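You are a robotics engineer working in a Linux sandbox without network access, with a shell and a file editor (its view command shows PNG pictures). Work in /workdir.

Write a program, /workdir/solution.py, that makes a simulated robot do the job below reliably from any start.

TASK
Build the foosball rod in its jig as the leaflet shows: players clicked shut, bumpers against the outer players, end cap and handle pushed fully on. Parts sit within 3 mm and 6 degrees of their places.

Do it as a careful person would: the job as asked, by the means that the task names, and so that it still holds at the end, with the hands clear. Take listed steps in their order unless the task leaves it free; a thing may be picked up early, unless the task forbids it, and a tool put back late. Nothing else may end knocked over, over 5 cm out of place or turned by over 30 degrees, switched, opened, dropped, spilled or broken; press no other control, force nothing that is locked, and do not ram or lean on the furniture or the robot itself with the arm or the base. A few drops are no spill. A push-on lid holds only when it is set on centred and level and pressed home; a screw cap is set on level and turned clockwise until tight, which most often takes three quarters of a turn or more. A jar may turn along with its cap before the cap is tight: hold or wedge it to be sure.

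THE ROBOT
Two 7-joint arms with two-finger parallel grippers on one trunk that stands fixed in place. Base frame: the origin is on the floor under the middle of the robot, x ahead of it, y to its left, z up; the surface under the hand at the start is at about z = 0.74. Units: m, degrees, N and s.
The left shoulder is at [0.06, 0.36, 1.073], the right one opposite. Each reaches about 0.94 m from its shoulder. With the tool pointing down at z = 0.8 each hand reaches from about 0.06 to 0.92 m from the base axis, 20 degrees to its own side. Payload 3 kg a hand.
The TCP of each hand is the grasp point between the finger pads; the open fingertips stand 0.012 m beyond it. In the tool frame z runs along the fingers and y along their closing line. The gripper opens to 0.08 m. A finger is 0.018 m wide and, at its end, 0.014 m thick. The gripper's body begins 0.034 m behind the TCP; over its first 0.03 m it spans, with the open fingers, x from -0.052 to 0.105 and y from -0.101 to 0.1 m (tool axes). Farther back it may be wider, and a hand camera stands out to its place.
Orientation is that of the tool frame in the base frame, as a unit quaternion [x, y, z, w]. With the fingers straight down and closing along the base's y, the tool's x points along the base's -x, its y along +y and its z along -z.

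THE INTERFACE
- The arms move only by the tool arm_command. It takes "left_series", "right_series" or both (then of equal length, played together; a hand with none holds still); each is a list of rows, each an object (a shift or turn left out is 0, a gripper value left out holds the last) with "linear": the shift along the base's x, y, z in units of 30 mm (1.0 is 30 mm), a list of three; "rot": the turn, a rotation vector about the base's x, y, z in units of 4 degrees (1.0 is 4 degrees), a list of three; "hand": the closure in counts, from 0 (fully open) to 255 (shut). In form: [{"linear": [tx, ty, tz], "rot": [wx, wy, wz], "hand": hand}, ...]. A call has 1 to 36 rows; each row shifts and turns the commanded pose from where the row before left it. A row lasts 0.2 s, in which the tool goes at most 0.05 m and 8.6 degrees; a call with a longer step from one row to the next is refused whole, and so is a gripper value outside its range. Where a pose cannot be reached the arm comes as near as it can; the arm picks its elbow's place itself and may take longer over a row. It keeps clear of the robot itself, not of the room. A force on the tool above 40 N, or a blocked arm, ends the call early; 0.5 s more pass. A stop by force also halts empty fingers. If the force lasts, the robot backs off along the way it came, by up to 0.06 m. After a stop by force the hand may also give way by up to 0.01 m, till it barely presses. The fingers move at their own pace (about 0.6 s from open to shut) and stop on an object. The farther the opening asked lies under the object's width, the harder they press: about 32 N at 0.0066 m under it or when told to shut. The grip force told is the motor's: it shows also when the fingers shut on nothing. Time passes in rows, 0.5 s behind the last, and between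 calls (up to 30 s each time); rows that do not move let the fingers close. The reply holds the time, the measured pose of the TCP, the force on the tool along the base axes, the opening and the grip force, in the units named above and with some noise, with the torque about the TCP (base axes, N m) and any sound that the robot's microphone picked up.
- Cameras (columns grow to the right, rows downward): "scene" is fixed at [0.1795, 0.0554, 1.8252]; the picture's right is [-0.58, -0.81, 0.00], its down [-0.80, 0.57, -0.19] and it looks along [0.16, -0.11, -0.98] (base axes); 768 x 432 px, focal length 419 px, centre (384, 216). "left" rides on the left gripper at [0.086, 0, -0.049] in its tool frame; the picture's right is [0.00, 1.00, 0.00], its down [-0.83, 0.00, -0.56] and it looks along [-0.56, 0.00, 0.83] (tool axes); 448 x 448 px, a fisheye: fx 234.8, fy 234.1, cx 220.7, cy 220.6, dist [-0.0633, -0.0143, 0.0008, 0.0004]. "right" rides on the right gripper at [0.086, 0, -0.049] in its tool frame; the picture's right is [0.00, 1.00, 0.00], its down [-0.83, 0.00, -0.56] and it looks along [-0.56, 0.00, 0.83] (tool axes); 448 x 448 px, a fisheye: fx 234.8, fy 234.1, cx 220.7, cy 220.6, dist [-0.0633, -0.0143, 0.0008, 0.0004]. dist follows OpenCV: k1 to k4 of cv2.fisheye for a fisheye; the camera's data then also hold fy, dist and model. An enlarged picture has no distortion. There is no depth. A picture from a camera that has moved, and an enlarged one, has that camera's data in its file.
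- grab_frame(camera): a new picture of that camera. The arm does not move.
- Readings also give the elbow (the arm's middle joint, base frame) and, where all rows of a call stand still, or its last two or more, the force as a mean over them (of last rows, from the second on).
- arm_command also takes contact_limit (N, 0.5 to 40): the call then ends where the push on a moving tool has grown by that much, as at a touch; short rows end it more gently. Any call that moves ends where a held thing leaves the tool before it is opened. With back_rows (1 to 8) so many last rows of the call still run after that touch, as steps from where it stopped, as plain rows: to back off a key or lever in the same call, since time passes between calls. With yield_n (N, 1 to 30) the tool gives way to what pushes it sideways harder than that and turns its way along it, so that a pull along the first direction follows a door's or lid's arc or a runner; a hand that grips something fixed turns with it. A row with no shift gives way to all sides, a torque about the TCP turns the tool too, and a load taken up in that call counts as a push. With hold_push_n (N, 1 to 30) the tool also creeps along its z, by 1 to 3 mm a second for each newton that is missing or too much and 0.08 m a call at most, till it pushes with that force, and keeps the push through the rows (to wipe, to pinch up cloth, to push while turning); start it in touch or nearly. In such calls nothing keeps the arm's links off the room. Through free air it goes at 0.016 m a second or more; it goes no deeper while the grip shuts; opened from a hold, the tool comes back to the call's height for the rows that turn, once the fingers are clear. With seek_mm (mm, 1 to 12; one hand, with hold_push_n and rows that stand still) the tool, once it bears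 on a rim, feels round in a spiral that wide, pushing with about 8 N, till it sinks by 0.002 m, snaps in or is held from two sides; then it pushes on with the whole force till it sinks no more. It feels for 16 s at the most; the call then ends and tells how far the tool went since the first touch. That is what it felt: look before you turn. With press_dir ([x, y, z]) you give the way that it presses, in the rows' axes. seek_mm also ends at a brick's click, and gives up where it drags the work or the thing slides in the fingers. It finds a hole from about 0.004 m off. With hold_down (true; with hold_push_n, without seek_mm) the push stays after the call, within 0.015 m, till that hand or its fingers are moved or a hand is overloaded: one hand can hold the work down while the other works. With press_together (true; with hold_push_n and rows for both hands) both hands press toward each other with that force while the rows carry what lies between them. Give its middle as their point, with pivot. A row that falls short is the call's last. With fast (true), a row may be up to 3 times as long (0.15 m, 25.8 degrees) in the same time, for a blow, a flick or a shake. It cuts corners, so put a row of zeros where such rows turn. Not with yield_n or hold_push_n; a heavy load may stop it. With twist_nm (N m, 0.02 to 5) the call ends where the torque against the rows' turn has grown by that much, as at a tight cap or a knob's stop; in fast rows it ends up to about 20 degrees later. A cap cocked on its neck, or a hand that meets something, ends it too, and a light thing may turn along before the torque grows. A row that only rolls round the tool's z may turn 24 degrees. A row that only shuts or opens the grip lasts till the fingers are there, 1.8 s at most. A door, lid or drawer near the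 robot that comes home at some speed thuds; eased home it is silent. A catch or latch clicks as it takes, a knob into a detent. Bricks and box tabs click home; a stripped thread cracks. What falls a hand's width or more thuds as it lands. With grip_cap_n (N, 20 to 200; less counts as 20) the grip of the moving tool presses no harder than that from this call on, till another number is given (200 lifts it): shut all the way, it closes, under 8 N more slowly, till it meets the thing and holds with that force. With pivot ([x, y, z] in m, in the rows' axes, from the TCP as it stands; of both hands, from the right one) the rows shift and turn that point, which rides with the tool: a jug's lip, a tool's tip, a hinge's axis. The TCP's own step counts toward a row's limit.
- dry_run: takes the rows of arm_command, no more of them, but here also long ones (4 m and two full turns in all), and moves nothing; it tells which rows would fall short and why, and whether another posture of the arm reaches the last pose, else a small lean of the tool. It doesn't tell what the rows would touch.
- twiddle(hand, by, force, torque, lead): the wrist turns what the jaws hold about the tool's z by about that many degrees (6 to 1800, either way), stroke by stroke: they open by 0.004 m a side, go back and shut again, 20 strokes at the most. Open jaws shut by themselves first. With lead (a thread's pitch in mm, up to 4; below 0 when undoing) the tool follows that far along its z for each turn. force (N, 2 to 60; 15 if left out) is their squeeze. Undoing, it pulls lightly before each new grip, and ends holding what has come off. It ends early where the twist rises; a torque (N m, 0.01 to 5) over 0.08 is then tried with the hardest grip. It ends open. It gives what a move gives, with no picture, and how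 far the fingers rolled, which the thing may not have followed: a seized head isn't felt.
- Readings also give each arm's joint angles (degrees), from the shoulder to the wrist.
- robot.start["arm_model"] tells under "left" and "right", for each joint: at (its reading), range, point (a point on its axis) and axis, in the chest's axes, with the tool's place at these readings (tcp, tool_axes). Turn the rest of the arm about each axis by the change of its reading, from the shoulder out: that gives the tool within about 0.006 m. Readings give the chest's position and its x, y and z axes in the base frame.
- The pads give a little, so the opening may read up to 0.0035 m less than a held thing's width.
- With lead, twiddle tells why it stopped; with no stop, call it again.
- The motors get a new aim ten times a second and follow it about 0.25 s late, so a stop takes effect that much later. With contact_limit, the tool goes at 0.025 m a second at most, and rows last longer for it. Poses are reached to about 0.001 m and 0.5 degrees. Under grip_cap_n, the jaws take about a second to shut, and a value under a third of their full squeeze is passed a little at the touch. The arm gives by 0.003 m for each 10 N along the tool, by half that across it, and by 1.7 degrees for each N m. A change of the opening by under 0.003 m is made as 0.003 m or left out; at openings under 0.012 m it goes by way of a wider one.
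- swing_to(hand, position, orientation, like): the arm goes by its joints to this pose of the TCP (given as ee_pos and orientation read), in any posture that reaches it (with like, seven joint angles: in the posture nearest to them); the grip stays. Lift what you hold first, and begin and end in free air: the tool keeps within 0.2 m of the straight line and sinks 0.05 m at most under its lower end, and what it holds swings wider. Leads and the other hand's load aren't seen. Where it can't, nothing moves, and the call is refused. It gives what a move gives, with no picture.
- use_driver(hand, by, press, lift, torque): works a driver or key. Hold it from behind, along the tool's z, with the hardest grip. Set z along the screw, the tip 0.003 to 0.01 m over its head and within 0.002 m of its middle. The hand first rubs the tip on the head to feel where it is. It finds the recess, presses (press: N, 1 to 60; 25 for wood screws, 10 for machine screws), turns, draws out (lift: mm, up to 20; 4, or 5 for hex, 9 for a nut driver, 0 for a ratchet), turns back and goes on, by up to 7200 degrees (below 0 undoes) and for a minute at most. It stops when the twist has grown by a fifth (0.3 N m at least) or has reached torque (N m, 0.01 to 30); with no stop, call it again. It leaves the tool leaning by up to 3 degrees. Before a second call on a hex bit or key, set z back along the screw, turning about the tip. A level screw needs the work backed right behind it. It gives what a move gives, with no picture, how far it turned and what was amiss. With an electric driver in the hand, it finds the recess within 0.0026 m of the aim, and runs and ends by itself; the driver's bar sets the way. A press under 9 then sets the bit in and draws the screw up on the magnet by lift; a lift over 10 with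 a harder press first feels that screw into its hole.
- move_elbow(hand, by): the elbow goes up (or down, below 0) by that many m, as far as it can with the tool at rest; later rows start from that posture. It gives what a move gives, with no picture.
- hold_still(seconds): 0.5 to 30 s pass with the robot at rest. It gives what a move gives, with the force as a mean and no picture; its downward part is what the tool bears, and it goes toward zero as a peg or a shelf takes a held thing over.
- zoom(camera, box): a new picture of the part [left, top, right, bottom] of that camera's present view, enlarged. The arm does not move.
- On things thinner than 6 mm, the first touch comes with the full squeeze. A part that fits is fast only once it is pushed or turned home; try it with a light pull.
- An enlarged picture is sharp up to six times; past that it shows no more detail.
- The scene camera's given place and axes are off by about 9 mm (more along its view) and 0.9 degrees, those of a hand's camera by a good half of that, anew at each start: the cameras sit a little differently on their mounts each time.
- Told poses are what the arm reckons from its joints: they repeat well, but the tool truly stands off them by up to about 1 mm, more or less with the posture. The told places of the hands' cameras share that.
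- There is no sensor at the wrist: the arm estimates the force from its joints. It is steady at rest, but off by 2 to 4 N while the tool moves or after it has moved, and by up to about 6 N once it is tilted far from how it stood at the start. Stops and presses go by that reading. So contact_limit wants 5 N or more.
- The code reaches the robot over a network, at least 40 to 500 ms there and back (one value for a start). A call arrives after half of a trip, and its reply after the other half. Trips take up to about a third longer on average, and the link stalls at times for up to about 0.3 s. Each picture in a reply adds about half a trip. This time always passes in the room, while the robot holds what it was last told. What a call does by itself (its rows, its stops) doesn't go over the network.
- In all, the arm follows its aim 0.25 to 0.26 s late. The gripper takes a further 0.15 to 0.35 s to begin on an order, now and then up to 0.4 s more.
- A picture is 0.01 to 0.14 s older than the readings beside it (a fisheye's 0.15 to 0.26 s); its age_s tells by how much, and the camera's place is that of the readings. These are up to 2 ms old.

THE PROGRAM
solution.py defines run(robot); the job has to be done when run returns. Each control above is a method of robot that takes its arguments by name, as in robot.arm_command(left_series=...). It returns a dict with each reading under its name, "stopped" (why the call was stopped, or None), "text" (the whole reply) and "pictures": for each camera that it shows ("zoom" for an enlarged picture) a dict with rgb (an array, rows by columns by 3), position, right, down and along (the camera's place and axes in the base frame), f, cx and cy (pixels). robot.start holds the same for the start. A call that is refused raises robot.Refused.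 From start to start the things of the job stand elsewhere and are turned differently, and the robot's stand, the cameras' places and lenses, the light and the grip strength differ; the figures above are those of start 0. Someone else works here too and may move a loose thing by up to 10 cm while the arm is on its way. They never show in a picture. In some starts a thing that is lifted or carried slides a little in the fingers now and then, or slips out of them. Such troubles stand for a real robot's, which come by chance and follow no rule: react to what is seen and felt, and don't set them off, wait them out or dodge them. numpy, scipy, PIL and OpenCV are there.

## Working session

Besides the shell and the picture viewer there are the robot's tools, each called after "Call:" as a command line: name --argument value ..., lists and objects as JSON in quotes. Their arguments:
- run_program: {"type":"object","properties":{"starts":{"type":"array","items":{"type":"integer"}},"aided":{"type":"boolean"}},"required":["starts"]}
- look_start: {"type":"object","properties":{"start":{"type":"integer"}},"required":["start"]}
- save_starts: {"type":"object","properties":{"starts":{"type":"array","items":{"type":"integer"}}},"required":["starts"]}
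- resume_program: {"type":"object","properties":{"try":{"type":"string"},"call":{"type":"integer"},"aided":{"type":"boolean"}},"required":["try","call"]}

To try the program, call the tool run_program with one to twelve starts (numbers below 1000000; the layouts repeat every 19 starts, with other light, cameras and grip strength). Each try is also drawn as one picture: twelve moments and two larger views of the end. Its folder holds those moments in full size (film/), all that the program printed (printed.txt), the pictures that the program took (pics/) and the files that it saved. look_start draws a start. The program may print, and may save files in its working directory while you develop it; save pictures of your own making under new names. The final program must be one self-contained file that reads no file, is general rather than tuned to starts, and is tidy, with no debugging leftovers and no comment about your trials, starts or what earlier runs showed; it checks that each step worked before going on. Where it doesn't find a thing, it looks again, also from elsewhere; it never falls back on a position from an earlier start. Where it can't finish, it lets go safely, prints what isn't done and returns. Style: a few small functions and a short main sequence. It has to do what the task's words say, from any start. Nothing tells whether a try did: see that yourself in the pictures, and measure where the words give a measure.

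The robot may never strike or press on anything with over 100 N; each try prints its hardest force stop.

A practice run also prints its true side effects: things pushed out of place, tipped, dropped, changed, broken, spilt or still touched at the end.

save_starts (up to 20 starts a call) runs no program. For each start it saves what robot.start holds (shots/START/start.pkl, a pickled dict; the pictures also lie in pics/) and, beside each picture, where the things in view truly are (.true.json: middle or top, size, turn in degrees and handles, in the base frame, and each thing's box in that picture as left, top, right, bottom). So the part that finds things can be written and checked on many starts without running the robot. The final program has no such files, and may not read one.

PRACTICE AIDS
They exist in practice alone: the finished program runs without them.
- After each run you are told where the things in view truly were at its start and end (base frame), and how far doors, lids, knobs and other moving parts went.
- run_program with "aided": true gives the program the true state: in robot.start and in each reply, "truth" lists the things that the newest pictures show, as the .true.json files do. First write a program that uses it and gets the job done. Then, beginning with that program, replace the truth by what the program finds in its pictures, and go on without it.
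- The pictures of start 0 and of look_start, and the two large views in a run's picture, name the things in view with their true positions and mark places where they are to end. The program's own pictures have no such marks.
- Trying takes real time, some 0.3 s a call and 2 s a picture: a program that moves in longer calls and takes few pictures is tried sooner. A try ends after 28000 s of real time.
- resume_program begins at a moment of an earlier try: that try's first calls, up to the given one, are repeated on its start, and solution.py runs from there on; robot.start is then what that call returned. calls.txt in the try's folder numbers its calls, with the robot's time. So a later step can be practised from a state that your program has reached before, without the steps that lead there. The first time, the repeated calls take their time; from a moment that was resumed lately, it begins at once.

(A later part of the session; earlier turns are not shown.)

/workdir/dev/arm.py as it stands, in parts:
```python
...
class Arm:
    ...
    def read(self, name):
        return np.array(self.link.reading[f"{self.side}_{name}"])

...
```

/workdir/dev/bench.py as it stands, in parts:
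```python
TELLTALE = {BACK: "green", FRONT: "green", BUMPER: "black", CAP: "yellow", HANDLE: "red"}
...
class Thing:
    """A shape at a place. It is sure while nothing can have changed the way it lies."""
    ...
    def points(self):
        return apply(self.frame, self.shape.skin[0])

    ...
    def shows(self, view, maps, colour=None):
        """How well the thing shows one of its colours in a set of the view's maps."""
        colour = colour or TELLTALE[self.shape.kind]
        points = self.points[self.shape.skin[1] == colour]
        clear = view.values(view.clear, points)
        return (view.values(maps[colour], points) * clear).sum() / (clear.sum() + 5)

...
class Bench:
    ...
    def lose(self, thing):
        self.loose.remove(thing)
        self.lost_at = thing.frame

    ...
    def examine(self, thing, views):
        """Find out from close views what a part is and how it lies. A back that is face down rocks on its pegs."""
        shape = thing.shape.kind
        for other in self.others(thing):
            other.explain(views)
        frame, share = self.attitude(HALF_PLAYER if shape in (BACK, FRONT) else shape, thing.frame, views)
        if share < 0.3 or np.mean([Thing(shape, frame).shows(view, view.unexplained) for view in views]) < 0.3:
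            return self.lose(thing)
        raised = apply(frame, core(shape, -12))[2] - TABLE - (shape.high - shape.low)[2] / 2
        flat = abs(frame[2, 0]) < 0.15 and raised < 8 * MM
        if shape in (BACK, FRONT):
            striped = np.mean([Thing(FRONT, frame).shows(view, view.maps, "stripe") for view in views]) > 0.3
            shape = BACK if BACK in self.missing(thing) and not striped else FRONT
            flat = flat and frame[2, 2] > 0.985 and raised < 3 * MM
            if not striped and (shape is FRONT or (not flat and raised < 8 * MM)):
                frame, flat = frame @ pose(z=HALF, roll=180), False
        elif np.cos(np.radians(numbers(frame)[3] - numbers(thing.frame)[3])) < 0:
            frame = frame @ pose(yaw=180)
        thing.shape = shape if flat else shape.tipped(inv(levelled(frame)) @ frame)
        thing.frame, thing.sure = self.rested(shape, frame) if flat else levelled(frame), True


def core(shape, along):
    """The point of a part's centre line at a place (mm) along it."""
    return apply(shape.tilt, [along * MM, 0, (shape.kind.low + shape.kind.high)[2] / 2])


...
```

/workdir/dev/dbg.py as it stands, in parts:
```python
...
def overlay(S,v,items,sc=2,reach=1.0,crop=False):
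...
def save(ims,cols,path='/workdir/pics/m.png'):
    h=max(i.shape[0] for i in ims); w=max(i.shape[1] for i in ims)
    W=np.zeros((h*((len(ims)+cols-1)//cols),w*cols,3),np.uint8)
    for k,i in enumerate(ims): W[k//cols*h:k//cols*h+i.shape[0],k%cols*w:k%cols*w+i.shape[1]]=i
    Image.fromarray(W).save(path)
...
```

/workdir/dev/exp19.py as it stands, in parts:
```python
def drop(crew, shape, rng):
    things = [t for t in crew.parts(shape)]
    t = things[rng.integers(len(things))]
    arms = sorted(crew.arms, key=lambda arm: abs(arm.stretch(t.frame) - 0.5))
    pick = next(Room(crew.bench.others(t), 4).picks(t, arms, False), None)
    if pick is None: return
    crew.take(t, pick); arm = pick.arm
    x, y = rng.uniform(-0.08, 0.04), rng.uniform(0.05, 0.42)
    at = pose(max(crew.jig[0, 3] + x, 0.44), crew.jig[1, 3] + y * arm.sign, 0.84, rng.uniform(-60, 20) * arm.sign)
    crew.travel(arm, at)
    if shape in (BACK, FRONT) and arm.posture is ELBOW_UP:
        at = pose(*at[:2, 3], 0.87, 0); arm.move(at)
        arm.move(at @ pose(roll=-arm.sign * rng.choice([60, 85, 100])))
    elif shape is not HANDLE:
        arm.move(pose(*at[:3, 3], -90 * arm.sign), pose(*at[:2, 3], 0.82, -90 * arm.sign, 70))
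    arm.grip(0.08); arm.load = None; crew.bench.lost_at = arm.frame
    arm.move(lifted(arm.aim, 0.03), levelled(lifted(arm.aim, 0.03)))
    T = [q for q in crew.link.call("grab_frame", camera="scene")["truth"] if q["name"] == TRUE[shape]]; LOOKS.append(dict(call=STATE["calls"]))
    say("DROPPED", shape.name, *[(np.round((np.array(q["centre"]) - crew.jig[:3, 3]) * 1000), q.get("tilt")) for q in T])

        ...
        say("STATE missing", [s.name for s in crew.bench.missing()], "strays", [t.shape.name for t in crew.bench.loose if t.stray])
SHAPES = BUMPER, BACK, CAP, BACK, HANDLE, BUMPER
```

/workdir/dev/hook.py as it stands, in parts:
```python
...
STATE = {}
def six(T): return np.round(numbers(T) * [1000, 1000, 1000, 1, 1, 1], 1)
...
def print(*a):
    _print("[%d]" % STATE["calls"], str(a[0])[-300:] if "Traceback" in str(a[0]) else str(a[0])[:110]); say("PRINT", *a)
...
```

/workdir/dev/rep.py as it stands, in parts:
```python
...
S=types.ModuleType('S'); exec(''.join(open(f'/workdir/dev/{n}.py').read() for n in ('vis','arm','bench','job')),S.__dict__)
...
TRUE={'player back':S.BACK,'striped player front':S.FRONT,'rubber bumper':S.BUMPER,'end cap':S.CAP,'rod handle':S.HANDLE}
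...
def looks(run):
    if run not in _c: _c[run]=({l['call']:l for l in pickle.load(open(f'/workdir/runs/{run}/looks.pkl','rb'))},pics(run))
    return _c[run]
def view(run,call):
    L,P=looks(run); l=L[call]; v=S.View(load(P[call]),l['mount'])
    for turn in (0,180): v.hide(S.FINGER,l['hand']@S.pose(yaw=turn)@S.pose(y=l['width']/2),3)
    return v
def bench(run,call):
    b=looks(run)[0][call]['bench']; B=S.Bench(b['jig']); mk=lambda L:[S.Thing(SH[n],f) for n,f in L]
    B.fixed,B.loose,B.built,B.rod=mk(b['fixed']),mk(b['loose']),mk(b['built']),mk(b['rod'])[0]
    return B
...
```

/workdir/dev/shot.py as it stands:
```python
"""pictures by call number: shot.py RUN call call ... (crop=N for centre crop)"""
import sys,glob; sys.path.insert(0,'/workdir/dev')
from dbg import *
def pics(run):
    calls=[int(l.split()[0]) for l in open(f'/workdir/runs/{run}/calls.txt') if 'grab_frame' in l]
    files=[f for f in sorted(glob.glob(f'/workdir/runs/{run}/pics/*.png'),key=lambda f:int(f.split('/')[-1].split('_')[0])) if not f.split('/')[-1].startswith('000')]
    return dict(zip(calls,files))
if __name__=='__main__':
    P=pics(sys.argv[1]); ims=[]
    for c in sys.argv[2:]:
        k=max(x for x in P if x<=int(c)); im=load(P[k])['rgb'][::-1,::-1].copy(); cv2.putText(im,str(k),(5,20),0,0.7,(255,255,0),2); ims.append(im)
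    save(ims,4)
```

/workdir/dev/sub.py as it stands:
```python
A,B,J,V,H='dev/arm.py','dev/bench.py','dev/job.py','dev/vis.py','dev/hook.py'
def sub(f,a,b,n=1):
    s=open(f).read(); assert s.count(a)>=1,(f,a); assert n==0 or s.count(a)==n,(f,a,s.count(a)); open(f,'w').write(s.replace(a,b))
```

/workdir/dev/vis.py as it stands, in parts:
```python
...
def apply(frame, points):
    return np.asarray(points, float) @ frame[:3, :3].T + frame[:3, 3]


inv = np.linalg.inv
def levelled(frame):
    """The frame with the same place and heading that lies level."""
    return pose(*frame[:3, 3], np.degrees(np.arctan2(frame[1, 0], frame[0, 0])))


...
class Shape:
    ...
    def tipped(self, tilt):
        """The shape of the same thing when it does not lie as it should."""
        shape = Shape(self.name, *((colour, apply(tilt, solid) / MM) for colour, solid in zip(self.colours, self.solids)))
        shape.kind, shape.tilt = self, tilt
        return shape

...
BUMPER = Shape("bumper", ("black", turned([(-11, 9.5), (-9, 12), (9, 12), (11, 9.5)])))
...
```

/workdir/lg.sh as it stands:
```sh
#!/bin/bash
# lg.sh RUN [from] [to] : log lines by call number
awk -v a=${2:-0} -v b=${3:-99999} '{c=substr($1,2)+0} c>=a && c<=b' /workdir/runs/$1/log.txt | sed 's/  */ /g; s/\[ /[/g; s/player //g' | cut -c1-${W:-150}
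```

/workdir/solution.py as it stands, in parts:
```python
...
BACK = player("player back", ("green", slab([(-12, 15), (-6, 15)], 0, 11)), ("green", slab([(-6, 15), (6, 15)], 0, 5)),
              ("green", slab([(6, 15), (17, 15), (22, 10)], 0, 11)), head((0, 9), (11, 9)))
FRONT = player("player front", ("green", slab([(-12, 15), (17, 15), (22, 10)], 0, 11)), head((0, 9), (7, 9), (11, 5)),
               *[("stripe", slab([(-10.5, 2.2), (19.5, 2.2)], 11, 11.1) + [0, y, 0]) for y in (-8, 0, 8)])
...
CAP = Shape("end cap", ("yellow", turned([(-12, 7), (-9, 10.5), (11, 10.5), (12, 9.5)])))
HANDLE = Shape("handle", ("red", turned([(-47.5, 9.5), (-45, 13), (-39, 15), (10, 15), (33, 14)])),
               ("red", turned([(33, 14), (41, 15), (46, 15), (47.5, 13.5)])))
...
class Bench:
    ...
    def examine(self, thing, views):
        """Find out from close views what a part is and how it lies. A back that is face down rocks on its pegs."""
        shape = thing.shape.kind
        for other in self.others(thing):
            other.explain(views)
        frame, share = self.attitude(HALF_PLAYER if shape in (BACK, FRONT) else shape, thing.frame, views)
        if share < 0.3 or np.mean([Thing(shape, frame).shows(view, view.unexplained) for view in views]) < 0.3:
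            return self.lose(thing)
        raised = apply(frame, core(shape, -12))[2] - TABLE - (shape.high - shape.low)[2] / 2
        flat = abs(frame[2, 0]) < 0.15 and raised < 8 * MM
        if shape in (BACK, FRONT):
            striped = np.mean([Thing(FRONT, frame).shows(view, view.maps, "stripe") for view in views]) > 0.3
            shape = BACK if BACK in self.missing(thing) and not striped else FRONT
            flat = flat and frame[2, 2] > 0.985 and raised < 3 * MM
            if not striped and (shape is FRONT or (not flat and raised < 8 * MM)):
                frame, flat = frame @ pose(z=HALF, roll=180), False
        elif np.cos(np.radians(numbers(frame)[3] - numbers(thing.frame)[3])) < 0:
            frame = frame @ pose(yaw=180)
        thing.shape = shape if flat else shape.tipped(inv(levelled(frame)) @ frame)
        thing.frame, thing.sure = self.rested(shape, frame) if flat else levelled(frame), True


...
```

Call:
run_program --starts '[0,17]' --aided true

```text
start 0: the program ran to its end; ended at 503 s after 309 calls; force stops 0; side effects: none; picture: runs/042_start0/film.png
truly, at the start (base frame, m): player back middle [0.372, 0.227, 0.748], turned -76.0 degrees; player back middle [0.554, 0.283, 0.748], turned 89.0 degrees; player back middle [0.402, 0.117, 0.748], turned 98.0 degrees; steel rod middle [0.625, -0.127, 0.768], turned 3.0 degrees; rubber bumper middle [0.523, 0.117, 0.757], turned 95.0 degrees; rubber bumper middle [0.526, -0.379, 0.757], turned 9.0 degrees; end cap middle [0.516, 0.203, 0.756], turned -85.0 degrees; striped player front middle [0.438, -0.432, 0.745], turned -66.0 degrees; striped player front middle [0.384, -0.354, 0.745], turned -79.0 degrees; striped player front middle [0.447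, -0.56, 0.745], turned -161.0 degrees; rod handle middle [0.543, -0.48, 0.76], turned 100.0 degrees; short parts rest middle [0.52, 0.161, 0.744], turned -85.0 degrees; rod rest middle [0.625, -0.127, 0.754], turned -87.0 degrees; long parts rest middle [0.538, -0.448, 0.744], turned -81.0 degrees; lid middle [0.97, 0.39, 0.893], turned -80.0 degrees; leaflet middle [0.803, -0.09, 0.873], turned -97.0 degrees
truly, at the end (base frame, m): player back middle [0.478, 0.132, 0.748], turned -168.0 degrees; player back middle [0.535, 0.352, 0.748], turned 99.0 degrees; player back middle [0.402, 0.117, 0.748], turned 97.0 degrees; steel rod middle [0.625, -0.127, 0.768], turned 3.0 degrees; rubber bumper middle [0.45, 0.229, 0.752], turned 0.0 degrees; rubber bumper middle [0.39, -0.21, 0.752], turned 0.0 degrees; end cap middle [0.37, 0.028, 0.751], turned 2.0 degrees; striped player front middle [0.438, -0.432, 0.745], turned -66.0 degrees; striped player front middle [0.384, -0.354, 0.745], turned -79.0 degrees; striped player front middle [0.447, -0.56, 0.745], turned -161.0 degrees; rod handle middle [0.391, -0.093, 0.755], turned 0.0 degrees; short parts rest middle [0.52, 0.161, 0.744], turned -85.0 degrees; long parts rest middle [0.537, -0.448, 0.744], turned -81.0 degrees; rod rest middle [0.625, -0.127, 0.754], turned -87.0 degrees

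start 17: the program ran to its end; ended at 814 s after 447 calls; force stops 0; side effects: none; picture: runs/042_start17/film.png
truly, at the start (base frame, m): player back middle [0.436, -0.017, 0.748], turned 45.0 degrees; player back middle [0.442, 0.297, 0.748], turned 60.0 degrees; player back middle [0.506, 0.119, 0.748], turned -116.0 degrees; steel rod middle [0.68, -0.188, 0.768], turned -1.0 degrees; rubber bumper middle [0.624, 0.132, 0.757], turned 96.0 degrees; rubber bumper middle [0.605, -0.409, 0.757], turned 5.0 degrees; end cap middle [0.615, 0.218, 0.756], turned -84.0 degrees; striped player front middle [0.427, -0.294, 0.745], turned 81.0 degrees; striped player front middle [0.45, -0.396, 0.745], turned -47.0 degrees; striped player front middle [0.516, -0.538, 0.745], turned -29.0 degrees; rod handle middle [0.615, -0.511, 0.76], turned 97.0 degrees; short parts rest middle [0.62, 0.177, 0.744], turned -84.0 degrees; rod rest middle [0.681, -0.188, 0.754], turned -91.0 degrees; long parts rest middle [0.612, -0.479, 0.744], turned -85.0 degrees
truly, at the end (base frame, m): player back middle [0.436, -0.017, 0.748], turned 45.0 degrees; player back middle [0.506, 0.133, 0.748], turned -90.0 degrees; player back middle [0.527, 0.07, 0.748], turned -90.0 degrees; steel rod middle [0.68, -0.188, 0.768], turned -1.0 degrees; rubber bumper middle [0.492, 0.049, 0.751], turned -137.0 degrees; rubber bumper middle [0.609, -0.409, 0.757], turned -176.0 degrees; end cap middle [0.606, 0.1, 0.751], turned 7.0 degrees; striped player front middle [0.427, -0.294, 0.745], turned 81.0 degrees; striped player front middle [0.45, -0.396, 0.745], turned -47.0 degrees; striped player front middle [0.516, -0.538, 0.745], turned -29.0 degrees; rod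 handle middle [0.552, -0.449, 0.755], turned -43.0 degrees; long parts rest middle [0.613, -0.479, 0.744], turned -86.0 degrees; rod rest middle [0.681, -0.188, 0.754], turned -91.0 degrees; leaflet middle [0.917, -0.22, 0.873], turned -96.0 degrees; short parts rest middle [0.621, 0.178, 0.744], turned -83.0 degrees
```

```bash
cd /workdir && cat > st.sh <<'E'
#!/bin/bash
# st.sh RUN : stray-handling lines of a log
W=400 ./lg.sh $1 45 | grep -E "DROPPED|  ?-> |hand_over|tip_out|PRINT|REACH|REFUSED|drop failed|STATE|note|gone" | grep -v "missing \[\] strays \[\]" | sed -E 's/array\(//g; s/\]\),/]/g; s/^\[([0-9]+) [0-9]+s\]/\1/; s/\.([] ,])/\1/g' | cut -c1-${W:-140}
E
chmod +x st.sh; ./st.sh 042_start0; echo; ./st.sh 042_start17
```

```text
62 DROPPED bumper ([13, 267, 17] 90) ([3, -141, 42] 92)
72 -> bumper stray [3.3 -140.7 43 113.4 -3.4 -4.3] err [0.2 0.1 1 ] yaw 8.5 tilt 92
98 -> bumper [-119.9 -60.2 12 -90.7 0 0 ] err [-0.1 -0.6 0 ] yaw -0.6 tilt 90
104 drop failed the back is no longer under the hand
122 -> back [13.6 499.4 0 -171.4 0 0 ] err [-0.5 -1 0 ] yaw -0.3 tilt 0
138 DROPPED end cap ([-78, 298, 12] 180)
148 -> end cap stray [-77.5 298.5 12.9 -55.4 88.3 122.3] err [-0.2 0.2 0.9] yaw -27.3 tilt 180
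160 tip_out right
173 -> end cap [-139.1 178.1 10.5 93.6 0 0 ] err [0.3 -0.3 -0.5] yaw 1.6 tilt 90
190 DROPPED back ([-32, 282, 8] 0) ([25, 502, 8] 0) ([-108, 267, 8] 0)
200 -> back [-28.7 270.2 0 -78.4 0 0 ] err [0.2 -0.3 0 ] yaw -0.3 tilt 0
218 DROPPED handle ([12, -87, 38] 78)
228 -> handle stray [12.3 -87.2 39.1 86.5 12.7 -5.7] err [0.2 -0.4 1.1] yaw 37.6 tilt 78
255 -> handle [-118.7 57.6 15 90.1 0 0 ] err [-0.1 0.2 0 ] yaw 0.1 tilt 90
271 DROPPED bumper ([4, 364, 19] 77) ([-120, -60, 12] 90)
281 -> bumper stray [4.5 364.7 19.1 5.1 13.9 -2 ] err [-0.3 0.5 0.1] yaw 3.1 tilt 77
308 -> bumper [-59.6 379.6 12 -90.3 0 0 ] err [-0.3 0.3 0 ] yaw -0.3 tilt 90

56 REACH left h (row 17: the arm is stretched; short by 0.002 m and 6.0 degrees) [0.52 -0.1 0.82] [57 83 -6 24 -27 119 -39]
56 drop failed the arm fell short
76 -> bumper [66.7 281.2 17 -82.8 0 0 ] err [0.4 -0.1 -0 ] yaw 1.3 tilt 90
95 DROPPED back ([-124, 132, 8] 0) ([-118, 446, 8] 0) ([36, 65, 22] 0)
106 -> back stray [28.6 56.9 14.5 -131.5 -0.7 -1.3] err [0.7 0.5 0.3] yaw -0.5 tilt 0
136 -> bumper LOST [67.4 69.4 12 -34 0 0 ] err [1.4 -211.9 -5 ] yaw -40.0 tilt 90
146 -> back [-21 219.2 0 1.8 0 0 ] err [0.8 -0.6 0 ] yaw -0.1 tilt 0
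161 DROPPED end cap ([44, 261, 10] 90)
172 -> end cap [44.2 259.8 10.5 -90.7 0 0 ] err [-0.1 -1.5 0.5] yaw -1.7 tilt 90
188 DROPPED back ([-124, 132, 8] 0) ([-3, 291, 8] 160) ([-34, 218, 8] 0)
198 -> back stray [7 283.8 13.5 -25.2 -0.1 -161.8] err [-0.1 -0.2 -2.1] yaw -0.1 tilt 160
208 hand_over left
239 -> back [-41.1 282.5 0 -0.1 0 0 ] err [0.7 0.1 0 ] yaw -0.0 tilt 0
258 DROPPED handle ([-8, -300, 15] 90)
268 -> handle [-7.2 -299.6 15 47.1 0 0 ] err [1.2 0 0 ] yaw 0.2 tilt 90
286 DROPPED bumper ([-68, 198, 11] 0) ([49, -260, 17] 90)
296 -> bumper LOST [-66.8 197.6 12 -140.1 0 0 ] err [1 -0.9 1 ] yaw -3.0 tilt 0
306 -> bumper LOST [-67.8 199.4 12 -23.2 0 0 ] err [0 0.9 1 ] yaw 23.9 tilt 0
317 -> bumper LOST [-95.5 -106.8 12 93.5 0 0 ] err [-144.3 152.7 -5 ] yaw -0.4 tilt 90
328 -> bumper LOST [-65.7 195.2 12 -60.1 0 0 ] err [2.1 -3.3 1 ] yaw -13.1 tilt 0
338 -> bumper LOST [-65.5 197 12 -147.1 0 0 ] err [2.3 -1.4 1 ] yaw -10.0 tilt 0
348 -> bumper LOST [-60.7 189.4 12 -46.6 0 0 ] err [7.1 -9 1 ] yaw 0.4 tilt 0
358 -> bumper LOST [-51.3 195.7 12 -124.3 0 0 ] err [16.5 -2.8 1 ] yaw 12.7 tilt 0
372 -> bumper LOST [-63.4 197.1 12 -0.2 0 0 ] err [4.4 -1.4 1 ] yaw -43.1 tilt 0
382 -> bumper LOST [-64.8 195.7 12 -55.1 0 0 ] err [3 -2.7 1 ] yaw -8.1 tilt 0
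396 -> bumper LOST [56.7 115.7 12 -25.2 0 0 ] err [124.6 -82.7 1 ] yaw 21.9 tilt 0
409 -> bumper LOST [61.4 131.2 12 -81.1 0 0 ] err [129.3 -67.2 1 ] yaw -34.0 tilt 0
423 -> bumper LOST [136.4 -231.6 12 156.1 0 0 ] err [87.7 28.1 -5 ] yaw -27.9 tilt 90
446 -> bumper stray [23.9 -305.9 11 148.2 -77.8 153.5] err [-24.8 -46.3 -6 ] yaw -35.7 tilt 90
446 STATE missing [] strays ['bumper']
```

```bash
cd /workdir && cat > dev/ex.py <<'E'
"""offline replay of examinations: ex.py RUN [call ...] (draws when calls are given)"""
import sys; sys.path.insert(0,'/workdir/dev')
from rep import *
def exams(run): return [c for c,l in looks(run)[0].items() if 'examine' in l]
def setup(run,c):
    L=looks(run)[0]; n,i=L[c]['examine']; calls=[k for k in sorted(L) if k<=c and 'side' in L[k]][-n:]
    B=bench(run,c); return B,B.loose[i],[view(run,k) for k in calls],calls
def truth(run,c,t):
    L=looks(run)[0]; T=[q for k in sorted(L) if c-10<k<=c for q in (L[k].get('truth') or []) if TRUE.get(q['name']) and S.TELLTALE[TRUE[q['name']]]==S.TELLTALE[t.shape.kind]]
    m=t.points.mean(0)
    if not T: return 'none'
    q=min(T,key=lambda q:np.linalg.norm(m-q['centre'])); return '%s d %s tilt %s'%(q['name'].split()[-1],np.round((m-q['centre'])[:2]*1000),q.get('tilt'))
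if __name__=='__main__':
    ims=[]; todo=[]
    for a in sys.argv[1:]:
        if '_' in a: todo.append([a,[]])
        else: todo[-1][1].append(int(a))
    for run,cs in todo:
      for c in cs or exams(run):
        B,t,views,calls=setup(run,c); before=truth(run,c,t); got={}
        att=B.attitude
        def spy(*a): got['r']=att(*a); got['s']=a[0]; got['shows']=np.round([S.Thing(t.shape.kind,got['r'][0]).shows(v,v.unexplained) for v in views],2); return got['r']
        B.attitude=spy; B.examine(t,views); F=got['r'][0]
        print(run,c,t.shape.name,'LOST' if t not in B.loose else 'stray' if t.stray else 'flat',np.round(six(S.inv(B.jig)@F)),'share %.2f'%got['r'][1],got['shows'],'|',truth(run,c,S.Thing(t.shape.kind,F)),'| before',before)
        if cs:
            for v in views[:4]:
                im=overlay(S,v,[(got['s'],F)],sc=2)[224:672,224:672][::-1,::-1].copy(); ims.append(im)
            ims+= [ims[-1]*0]*(4-len(views[:4]))
    if ims: save(ims,4)
E
python dev/ex.py 042_start17 296 446 198
```

```text
042_start17 296 bumper LOST [-67. 198.  10. 172.  86.  83.] share 0.56 [0.25 0.34 0.22 0.08] | bumper d [1. 9.] tilt 0 | before bumper d [ 1. -0.] tilt 0
042_start17 446 bumper stray [  24. -306.   11.  -32.   78. -154.] share 0.35 [0.17 0.16 0.47 0.53] | bumper d [-29. -38.] tilt 90 | before bumper d [-25. -36.] tilt 90
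042_start17 198 player back stray [  8. 287.   3. -25.  -0.  18.] share 0.78 [0.85 0.8  0.83 0.85] | back d [-1. -2.] tilt 160 | before back d [ 2. -2.] tilt 160
```

View /workdir/pics/m.png

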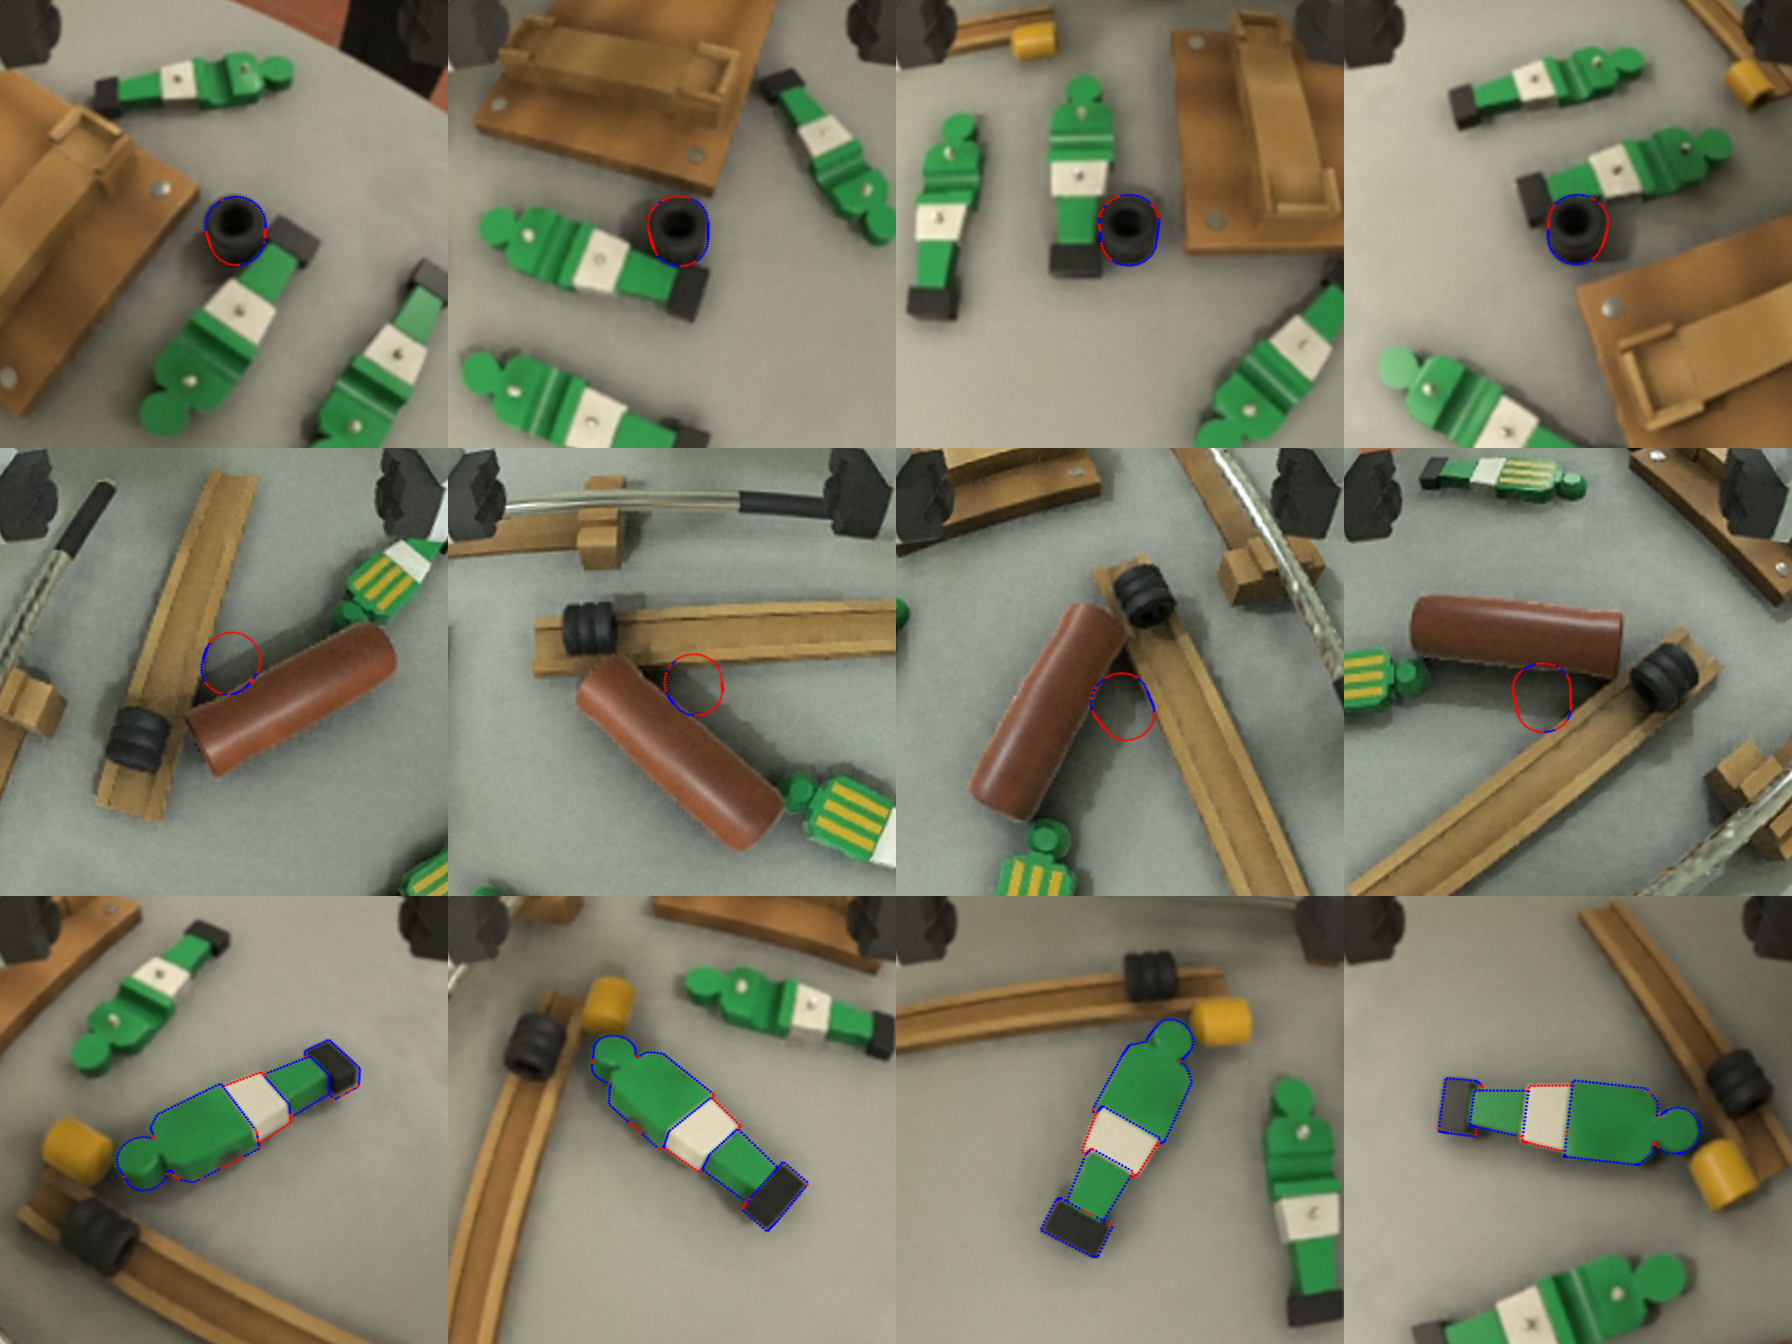

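```bash
cd /workdir && python - <<'E'
exec(open('dev/sub.py').read())
sub(B,'''        if share < 0.3 or np.mean([Thing(shape, frame).shows(view, view.unexplained) for view in views]) < 0.3:
            return self.lose(thing)
''','''        seen = Thing(shape.tipped(inv(levelled(frame)) @ frame), levelled(frame))
        colour, unexplained = np.median([(seen.shows(view, view.maps), seen.shows(view, view.unexplained)) for view in views], axis=0)
        if share < 0.3 or colour < (0.65 if shape is BUMPER else 0.4) or unexplained < 0.2:
            return self.lose(thing)
''')
sub('dev/ex.py',"got['shows']=np.round([S.Thing(t.shape.kind,got['r'][0]).shows(v,v.unexplained) for v in views],2)","F=got['r'][0]; q=S.Thing(t.shape.kind.tipped(S.inv(S.levelled(F))@F),S.levelled(F)); got['shows']=np.round(np.median([(q.shows(v,v.maps),q.shows(v,v.unexplained)) for v in views],0),2)")
sub('dev/ex.py',",'| before',before)",")")
sub('dev/ex.py',"    m=t.points.mean(0)","    m=S.apply(t.frame,S.core(t.shape,-12 if t.shape.kind in (S.BACK,S.FRONT) else 0))")
E
python dev/ex.py 042_start17 042_start0 | sed 's/  */ /g; s/\. / /g' | cut -c5-130
```

```text
start17 76 bumper flat [ 67 281 17 97 -3 -5.] share 0.89 [0.94 0.94] | bumper d [ 0 -0.] tilt 90
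start17 106 player back stray [ 29 57 14 -132 -1 -1.] share 0.71 [0.92 0.92] | back d [1 1.] tilt 0
start17 136 bumper LOST [ 63 114 18 1 -4 1.] share 0.20 [0.37 0.37] | bumper d [ -3 -167.] tilt 90
start17 146 player back flat [-21 219 -2 2 -0 -5.] share 0.77 [0.91 0.91] | back d [ 1 -0.] tilt 0
start17 172 end cap flat [ 44 260 9 89 6 -1.] share 0.85 [0.77 0.77] | cap d [-0 -2.] tilt 90
start17 198 player back stray [ 8 287 3 -25 -0 18.] share 0.78 [0.91 0.79] | back d [-0 -1.] tilt 160
start17 239 player back flat [-41 282 -1 -0 -1 -2.] share 0.80 [0.92 0.92] | back d [1 0.] tilt 0
start17 268 handle flat [ -7 -300 15 47 1 -1.] share 0.95 [0.84 0.82] | handle d [1 0.] tilt 90
start17 296 bumper stray [-67 198 10 172 86 83.] share 0.56 [0.95 0.84] | bumper d [ 1 -0.] tilt 0
start17 306 bumper stray [-67 198 11 164 87 69.] share 0.60 [0.95 0.87] | bumper d [ 1 -0.] tilt 0
start17 317 bumper LOST [-187 14 62 -1 17 -3.] share 0.12 [0 0.] | bumper d [-119 -184.] tilt 0
start17 328 bumper stray [-67 198 11 121 87 33.] share 0.57 [0.95 0.85] | bumper d [ 1 -0.] tilt 0
start17 338 bumper stray [-67 198 10 112 87 19.] share 0.52 [0.95 0.81] | bumper d [ 1 -1.] tilt 0
start17 348 bumper stray [-67 198 10 145 86 57.] share 0.54 [0.94 0.73] | bumper d [ 1 -1.] tilt 0
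start17 358 bumper stray [-67 198 10 140 87 50.] share 0.59 [0.94 0.75] | bumper d [ 1 -0.] tilt 0
start17 372 bumper stray [-67 198 11 173 87 82.] share 0.57 [0.93 0.82] | bumper d [ 1 -0.] tilt 0
start17 382 bumper stray [-67 198 10 144 87 37.] share 0.53 [0.95 0.84] | bumper d [ 1 -1.] tilt 0
start17 396 bumper LOST [-179 134 43 -10 2 0.] share 0.16 [0 0.] | bumper d [-111 -64.] tilt 0
start17 409 bumper LOST [-177 142 42 172 -2 1.] share 0.18 [0 0.] | bumper d [-109 -57.] tilt 0
start17 423 bumper LOST [ 139 -233 12 145 2 1.] share 0.20 [0.48 0.45] | bumper d [91 27.] tilt 90
start17 446 bumper LOST [ 24 -306 11 -32 78 -154.] share 0.35 [0.59 0.45] | bumper d [-25 -46.] tilt 90
start0 72 bumper stray [ 3 -141 43 113 -3 -4.] share 0.93 [0.89 0.89] | bumper d [0 0.] tilt 92
start0 98 bumper flat [-120 -60 13 89 -1 -2.] share 0.84 [0.89 0.89] | bumper d [-0 -1.] tilt 90
start0 122 player back flat [ 14 499 0 -171 -1 3.] share 0.78 [0.91 0.91] | back d [-0 -1.] tilt 0
start0 148 end cap stray [ -77 298 13 125 -88 -122.] share 0.80 [0.61 0.53] | cap d [-0 0.] tilt 180
start0 173 end cap flat [-139 178 9 94 -6 3.] share 0.94 [0.79 0.79] | cap d [ 0 -0.] tilt 90
start0 200 player back flat [-29 270 -0 -78 -0 2.] share 0.78 [0.93 0.93] | back d [ 0 -0.] tilt 0
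start0 228 handle stray [ 12 -87 39 87 13 -6.] share 0.77 [0.89 0.89] | handle d [ 0 -0.] tilt 78
start0 255 handle flat [-119 58 15 90 0 -4.] share 0.91 [0.89 0.89] | handle d [-0 0.] tilt 90
start0 281 bumper stray [ 4 365 19 -175 -14 2.] share 0.96 [0.91 0.91] | bumper d [-0 1.] tilt 77
start0 308 bumper flat [-60 380 12 90 1 1.] share 0.97 [0.9 0.9] | bumper d [-0 0.] tilt 90
```

```bash
cd /workdir && python - <<'E'
exec(open('dev/sub.py').read())
sub(B,"if share < 0.3 or colour < (0.65 if","if share < 0.35 or colour < (0.75 if")
sub(B,'''        thing.shape = shape if flat else''','''        thing.shape = shape if flat else''')
sub('dev/exp19.py',"SHAPES = BUMPER, BACK, CAP, BACK, HANDLE, BUMPER","SHAPES = FRONT, CAP, FRONT, BUMPER, BACK, FRONT")
sub('dev/exp19.py',"rng.choice([60, 85, 100])","rng.choice([80, 95, 110])")
sub('dev/exp19.py',"rng.uniform(0.05, 0.42)","rng.uniform(0.15, 0.42)")
E
cat dev/{vis,arm,bench,job,hook}.py dev/exp19.py > solution.py; python -c "import solution"
```

```text
(no output)
```

Call:
run_program --starts '[4,8,13]' --aided true

```text
start 4: the program ran to its end; ended at 628 s after 297 calls; force stops 1, the hardest at 40 N; side effects: none; picture: runs/043_start4/film.png
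truly, at the start (base frame, m): player back middle [0.37, -0.124, 0.748], turned 34.0 degrees; player back middle [0.429, 0.223, 0.748], turned -74.0 degrees; player back middle [0.359, 0.062, 0.748], turned 152.0 degrees; steel rod middle [0.622, 0.019, 0.768], turned 2.0 degrees; rubber bumper middle [0.534, 0.211, 0.757], turned 83.0 degrees; rubber bumper middle [0.554, -0.298, 0.757], turned 3.0 degrees; end cap middle [0.544, 0.298, 0.756], turned -97.0 degrees; striped player front middle [0.408, -0.325, 0.745], turned 128.0 degrees; striped player front middle [0.395, -0.551, 0.745], turned 48.0 degrees; striped player front middle [0.496, -0.394, 0.745], turned -175.0 degrees; rod handle middle [0.56, -0.4, 0.76], turned 95.0 degrees; rod rest middle [0.623, 0.019, 0.754], turned -88.0 degrees; long parts rest middle [0.559, -0.368, 0.744], turned -87.0 degrees; short parts rest middle [0.539, 0.256, 0.744], turned -97.0 degrees; leaflet middle [0.827, -0.129, 0.873], turned -76.0 degrees
truly, at the end (base frame, m): player back middle [0.37, -0.124, 0.748], turned 34.0 degrees; player back middle [0.382, 0.188, 0.748], turned 111.0 degrees; player back middle [0.359, 0.062, 0.748], turned 152.0 degrees; steel rod middle [0.623, 0.019, 0.768], turned 2.0 degrees; rubber bumper middle [0.532, 0.175, 0.757], turned 170.0 degrees; rubber bumper middle [0.44, -0.258, 0.752], turned 1.0 degrees; end cap middle [0.545, 0.258, 0.756], turned -30.0 degrees; striped player front middle [0.407, -0.326, 0.745], turned 128.0 degrees; striped player front middle [0.688, 0.159, 0.745], turned -180.0 degrees; striped player front middle [0.63, -0.397, 0.745], turned 9.0 degrees; rod handle middle [0.56, -0.4, 0.76], turned -177.0 degrees; rod rest middle [0.623, 0.019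, 0.754], turned -88.0 degrees; short parts rest middle [0.539, 0.219, 0.744], turned -99.0 degrees; leaflet middle [0.827, -0.129, 0.873], turned -76.0 degrees; long parts rest middle [0.558, -0.368, 0.744], turned -86.0 degrees; penetrating oil can middle [0.97, 0.49, 0.821], turned -80.0 degrees

start 8: the program ran to its end; ended at 663 s after 347 calls; force stops 0; side effects: none; picture: runs/043_start8/film.png
truly, at the start (base frame, m): player back middle [0.266, -0.019, 0.748], turned -121.0 degrees; player back middle [0.391, 0.464, 0.748], turned 87.0 degrees; player back middle [0.272, 0.17, 0.748], turned 173.0 degrees; steel rod middle [0.521, 0.02, 0.768], turned -1.0 degrees; rubber bumper middle [0.347, 0.25, 0.757], turned 77.0 degrees; rubber bumper middle [0.453, -0.228, 0.757], turned 2.0 degrees; end cap middle [0.367, 0.334, 0.756], turned -103.0 degrees; striped player front middle [0.347, -0.239, 0.745], turned 110.0 degrees; striped player front middle [0.554, -0.301, 0.745], turned 177.0 degrees; striped player front middle [0.332, -0.363, 0.745], turned -115.0 degrees; rod handle middle [0.457, -0.331, 0.76], turned 93.0 degrees; leaflet middle [0.698, 0.032, 0.873], turned -94.0 degrees; short parts rest middle [0.357, 0.294, 0.744], turned -103.0 degrees; long parts rest middle [0.456, -0.298, 0.744], turned -88.0 degrees; rod rest middle [0.522, 0.02, 0.754], turned -91.0 degrees; pencil middle [0.85, -0.48, 0.744], turned -62.0 degrees
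truly, at the end (base frame, m): player back middle [0.421, 0.395, 0.748], turned 84.0 degrees; player back middle [0.391, 0.464, 0.748], turned 87.0 degrees; player back middle [0.272, 0.17, 0.748], turned 173.0 degrees; steel rod middle [0.521, 0.02, 0.768], turned -1.0 degrees; rubber bumper middle [0.347, 0.25, 0.757], turned -12.0 degrees; rubber bumper middle [0.521, -0.379, 0.752], turned 180.0 degrees; end cap middle [0.51, 0.43, 0.751], turned -177.0 degrees; striped player front middle [0.591, -0.272, 0.745], turned 0.0 degrees; striped player front middle [0.288, -0.147, 0.745], turned -180.0 degrees; striped player front middle [0.415, -0.362, 0.745], turned -15.0 degrees; rod handle middle [0.457, -0.331, 0.76], turned 168.0 degrees; long parts rest middle [0.456, -0.298, 0.744], turned -88.0 degrees; short parts rest middle [0.357, 0.293, 0.744], turned -103.0 degrees; rod rest middle [0.522, 0.02, 0.754], turned -91.0 degrees

start 13: the program ran to its end; ended at 556 s after 297 calls; force stops 0; side effects: none; picture: runs/043_start13/film.png
truly, at the start (base frame, m): player back middle [0.511, 0.432, 0.748], turned -146.0 degrees; player back middle [0.479, 0.109, 0.748], turned 12.0 degrees; player back middle [0.495, 0.271, 0.748], turned -145.0 degrees; steel rod middle [0.766, -0.041, 0.768], turned -6.0 degrees; rubber bumper middle [0.622, 0.242, 0.757], turned 91.0 degrees; rubber bumper middle [0.529, -0.337, 0.757], turned 23.0 degrees; end cap middle [0.62, 0.329, 0.756], turned -89.0 degrees; striped player front middle [0.466, -0.358, 0.745], turned 5.0 degrees; striped player front middle [0.494, -0.127, 0.745], turned -175.0 degrees; striped player front middle [0.678, -0.399, 0.745], turned -157.0 degrees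; rod handle middle [0.571, -0.431, 0.76], turned 115.0 degrees; short parts rest middle [0.621, 0.287, 0.744], turned -89.0 degrees; rod rest middle [0.767, -0.041, 0.754], turned -96.0 degrees; long parts rest middle [0.558, -0.401, 0.744], turned -67.0 degrees
truly, at the end (base frame, m): player back middle [0.511, 0.432, 0.748], turned -146.0 degrees; player back middle [0.479, 0.109, 0.748], turned 12.0 degrees; player back middle [0.55, 0.221, 0.748], turned 179.0 degrees; steel rod middle [0.766, -0.041, 0.768], turned -6.0 degrees; rubber bumper middle [0.69, 0.381, 0.752], turned -1.0 degrees; rubber bumper middle [0.529, -0.337, 0.757], turned 23.0 degrees; end cap middle [0.692, 0.299, 0.751], turned 179.0 degrees; striped player front middle [0.547, -0.471, 0.746], turned -141.0 degrees; striped player front middle [0.494, -0.127, 0.745], turned -175.0 degrees; striped player front middle [0.672, -0.382, 0.745], turned -47.0 degrees; rod handle middle [0.571, -0.431, 0.76], turned 24.0 degrees; long parts rest middle [0.558, -0.401, 0.744], turned -67.0 degrees; rod rest middle [0.767, -0.041, 0.754], turned -96.0 degrees; short parts rest middle [0.623, 0.287, 0.744], turned -89.0 degrees; pencil middle [1.05, -0.53, 0.744], turned -62.0 degrees; leaflet middle [0.978, -0.054, 0.873], turned -90.0 degrees
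```

```bash
cd /workdir && for s in 4 8 13; do W=125 ./st.sh 043_start$s; echo; done
```

```text
56 note [] stopped in row 14 (left hand): the force on the tool passed its limit at 40 N (the readings are from after the sto
56 drop failed stopped in row 14 (left hand): the force on the tool passed its limit at 40 N (the readings are from after the
77 -> front [-111 -283.4 0 -141.7 0 0 ] err [0.5 -0.1 0.5] yaw 0.3 tilt 0
82 gone end cap [33.8 347.9 15.5 -104.6 0 0 ]
82 gone bumper [24.3 262.4 17 -96.8 0 0 ]
82 drop failed the end cap does not lie as expected
98 -> end cap [35.3 307.8 15.5 -100.1 0 0 ] err [0.3 -0.6 -0.5] yaw 19.8 tilt 89
106 -> bumper [22.4 226 17 -99.2 0 0 ] err [0.2 0.7 -0 ] yaw 0.7 tilt 90
126 DROPPED front ([-103, -276, 5] 0) ([-115, -501, 5] 0) ([74, -344, 30] 28)
136 -> front stray [62.3 -347.7 30.8 -161.8 -28.3 -6 ] err [-0.1 -0.6 -0 ] yaw 2.1 tilt 28
163 -> front [119.3 -335.6 0 98.9 0 0 ] err [0.1 -0.9 0.5] yaw -0.2 tilt 0
166 gone front [-111.6 -282.9 0 -141.8 0 0 ]
178 DROPPED bumper ([22, 225, 17] 90) ([-70, -208, 12] 90)
190 -> front [-111.1 -283.5 0 -141.6 0 0 ] err [0.4 -0.2 0.5] yaw 0.3 tilt 0
200 -> bumper [-69.6 -208.3 12 91 0 0 ] err [-0.4 -0.6 0 ] yaw -0.1 tilt 90
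220 DROPPED back ([-140, -74, 8] 0) ([-128, 238, 8] 0) ([-151, 112, 8] 0)
231 -> back [-139.6 233.9 0 -159.3 0 0 ] err [-0.5 -0 0 ] yaw -0.4 tilt 0
248 DROPPED front ([-103, -276, 5] 0) ([57, -200, 5] 180) ([120, -347, 5] 0)
258 -> front stray [69.1 -199.2 10.8 3.1 -0.6 -177.5] err [-0.6 -0 0.2] yaw 0.1 tilt 180
269 hand_over right
296 -> front [179.8 198.5 0 -89.8 0 0 ] err [1.5 0.9 0.5] yaw 0.1 tilt 0

59 DROPPED front ([-63, -239, 5] 0) ([-61, -236, 16] 0) ([-78, -363, 5] 0)
100 -> front stray [-70.6 -230.8 10 155.5 0.7 1.6] err [1 0.2 -0.4] yaw -0.5 tilt 0
128 -> front [-119.8 -159.2 0 -89.6 0 0 ] err [1.7 -0.4 0.5] yaw 0.5 tilt 0
145 DROPPED end cap ([35, 352, 12] 180)
157 -> end cap stray [36 352.7 14.8 -41.3 87.8 -45.4] err [0.3 0.5 2.8] yaw -19.3 tilt 180
168 tip_out left
183 -> end cap [101.2 431.5 10.5 92.7 0 0 ] err [0.5 1.4 -0.5] yaw -0.2 tilt 90
199 DROPPED front ([-79, 311, 12] 7) ([-122, -147, 5] 0) ([-78, -363, 5] 0)
210 -> front stray [-86.5 317.1 2.4 150.2 8.9 -4.8] err [1.2 0 -2.3] yaw -0.8 tilt 7
236 -> front [182.7 -260.1 0 89.8 0 0 ] err [1.3 -0.1 0.5] yaw -0.1 tilt 0
251 DROPPED bumper ([-63, 250, 17] 90) ([-12, -297, 11] 180)
263 -> bumper stray [-11 -296.5 11 -15.5 -89.1 -119.7] err [0.7 0.4 -0 ] yaw -9.4 tilt 180
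278 tip_out right
293 -> bumper [111.7 -379 12 -90.7 0 0 ] err [0.5 -0.1 0 ] yaw -0.7 tilt 90
310 DROPPED back ([11, 395, 8] 0) ([-138, 170, 8] 0)
318 -> back [0.8 397.2 0 174 0 0 ] err [1 0.8 0 ] yaw -0.0 tilt 0
336 DROPPED front ([181, -272, 5] 0) ([-122, -147, 5] 0) ([5, -362, 5] 0)
346 -> front [10 -351 0 75 0 0] err [1.7 -0.8 0.5] yaw 0.0 tilt 0

61 DROPPED front ([-63, -422, 6] 180) ([-116, -78, 5] 0) ([68, -350, 5] 0)
71 -> front stray [-71.3 -411.3 10.8 129 -0.2 179.2] err [-0 1 -0.7] yaw 0.1 tilt 180
71 STATE missing [] strays ['front']
90 DROPPED end cap ([-44, 285, 12] 180)
100 -> end cap stray [-43.8 285.8 13.4 -147.3 86.9 38.2] err [0.4 0.3 1.4] yaw 21.8 tilt 180
110 tip_out left
125 -> end cap [82.8 349.1 10.5 89.9 0 0 ] err [1 0.7 -0.5] yaw 0.9 tilt 90
125 STATE missing [] strays ['front']
132 drop failed the front is no longer under the hand
150 -> front [59 -269.8 0 -63.1 0 0 ] err [0.1 0.5 0.5] yaw -0.1 tilt 0
150 STATE missing [] strays ['front']
166 DROPPED bumper ([-16, 199, 11] 0) ([-81, -288, 17] 90)
176 -> bumper stray [-14.8 200.2 12.3 166.5 89.4 79.3] err [1.5 0.7 1.3] yaw -15.5 tilt 0
186 tip_out left
201 -> bumper [80.4 430.4 12 88.5 0 0 ] err [0.6 -0 0 ] yaw -0.5 tilt 90
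201 STATE missing [] strays ['front']
218 DROPPED back ([-99, 481, 8] 0) ([-131, 158, 8] 0) ([-46, 205, 8] 180)
228 -> back stray [-57.2 207.5 16.1 172.6 0.2 -178.4] err [1 0.2 0.1] yaw -0.4 tilt 180
239 hand_over right
268 -> back [-59 258.4 0 -91 0 0 ] err [1.5 -0.2 0 ] yaw 0.1 tilt 0
268 STATE missing [] strays ['front']
286 DROPPED front ([-63, -422, 6] 180) ([-116, -78, 5] 0) ([62, -333, 5] 0)
296 -> front [70.2 -323.7 0 43 0 0 ] err [0 0.7 0.5] yaw 0.1 tilt 0
296 STATE missing [] strays ['front']
```

```bash
cd /workdir && W=200 ./lg.sh 043_start4 42 57 | grep -v " new " | head; python dev/rep.py 043_start4 166 043_start13 71 69 2>&1 | cut -c1-200
```

```text
[43 83s] take front [-111.1 -282.9 0. -141.8 0. 0. ] left grip [18. 0.] open 46 slide [0. 0. 0.]
[48 96s] fit take front d [0.1 -0.2 0. 0.1 0. 0. ] share 0.77 err [0.1 -0.5 0.5] yaw -0.1 tilt 0
[50 100s] feel 8 False l left [-0.7 -0. -0.1] F [0.3 0.9 0.7]
[56 115s] note [] stopped in row 14 (left hand): the force on the tool passed its limit at 40 N (the readings are from after the stop); the commanded pose is now the measured one
[56 115s] drop failed stopped in row 14 (left hand): the force on the tool passed its limit at 40 N (the readings are from after the stop); the commanded pose is now the measured one
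[56 115s] STEP rec
[56 115s] recover 
043_start4 166 new [] gone [('player front', np.float64(0.34), np.float32(0.81), np.float32(0.18))]
043_start13 71 new [] gone []
043_start13 69 new [] gone []
```

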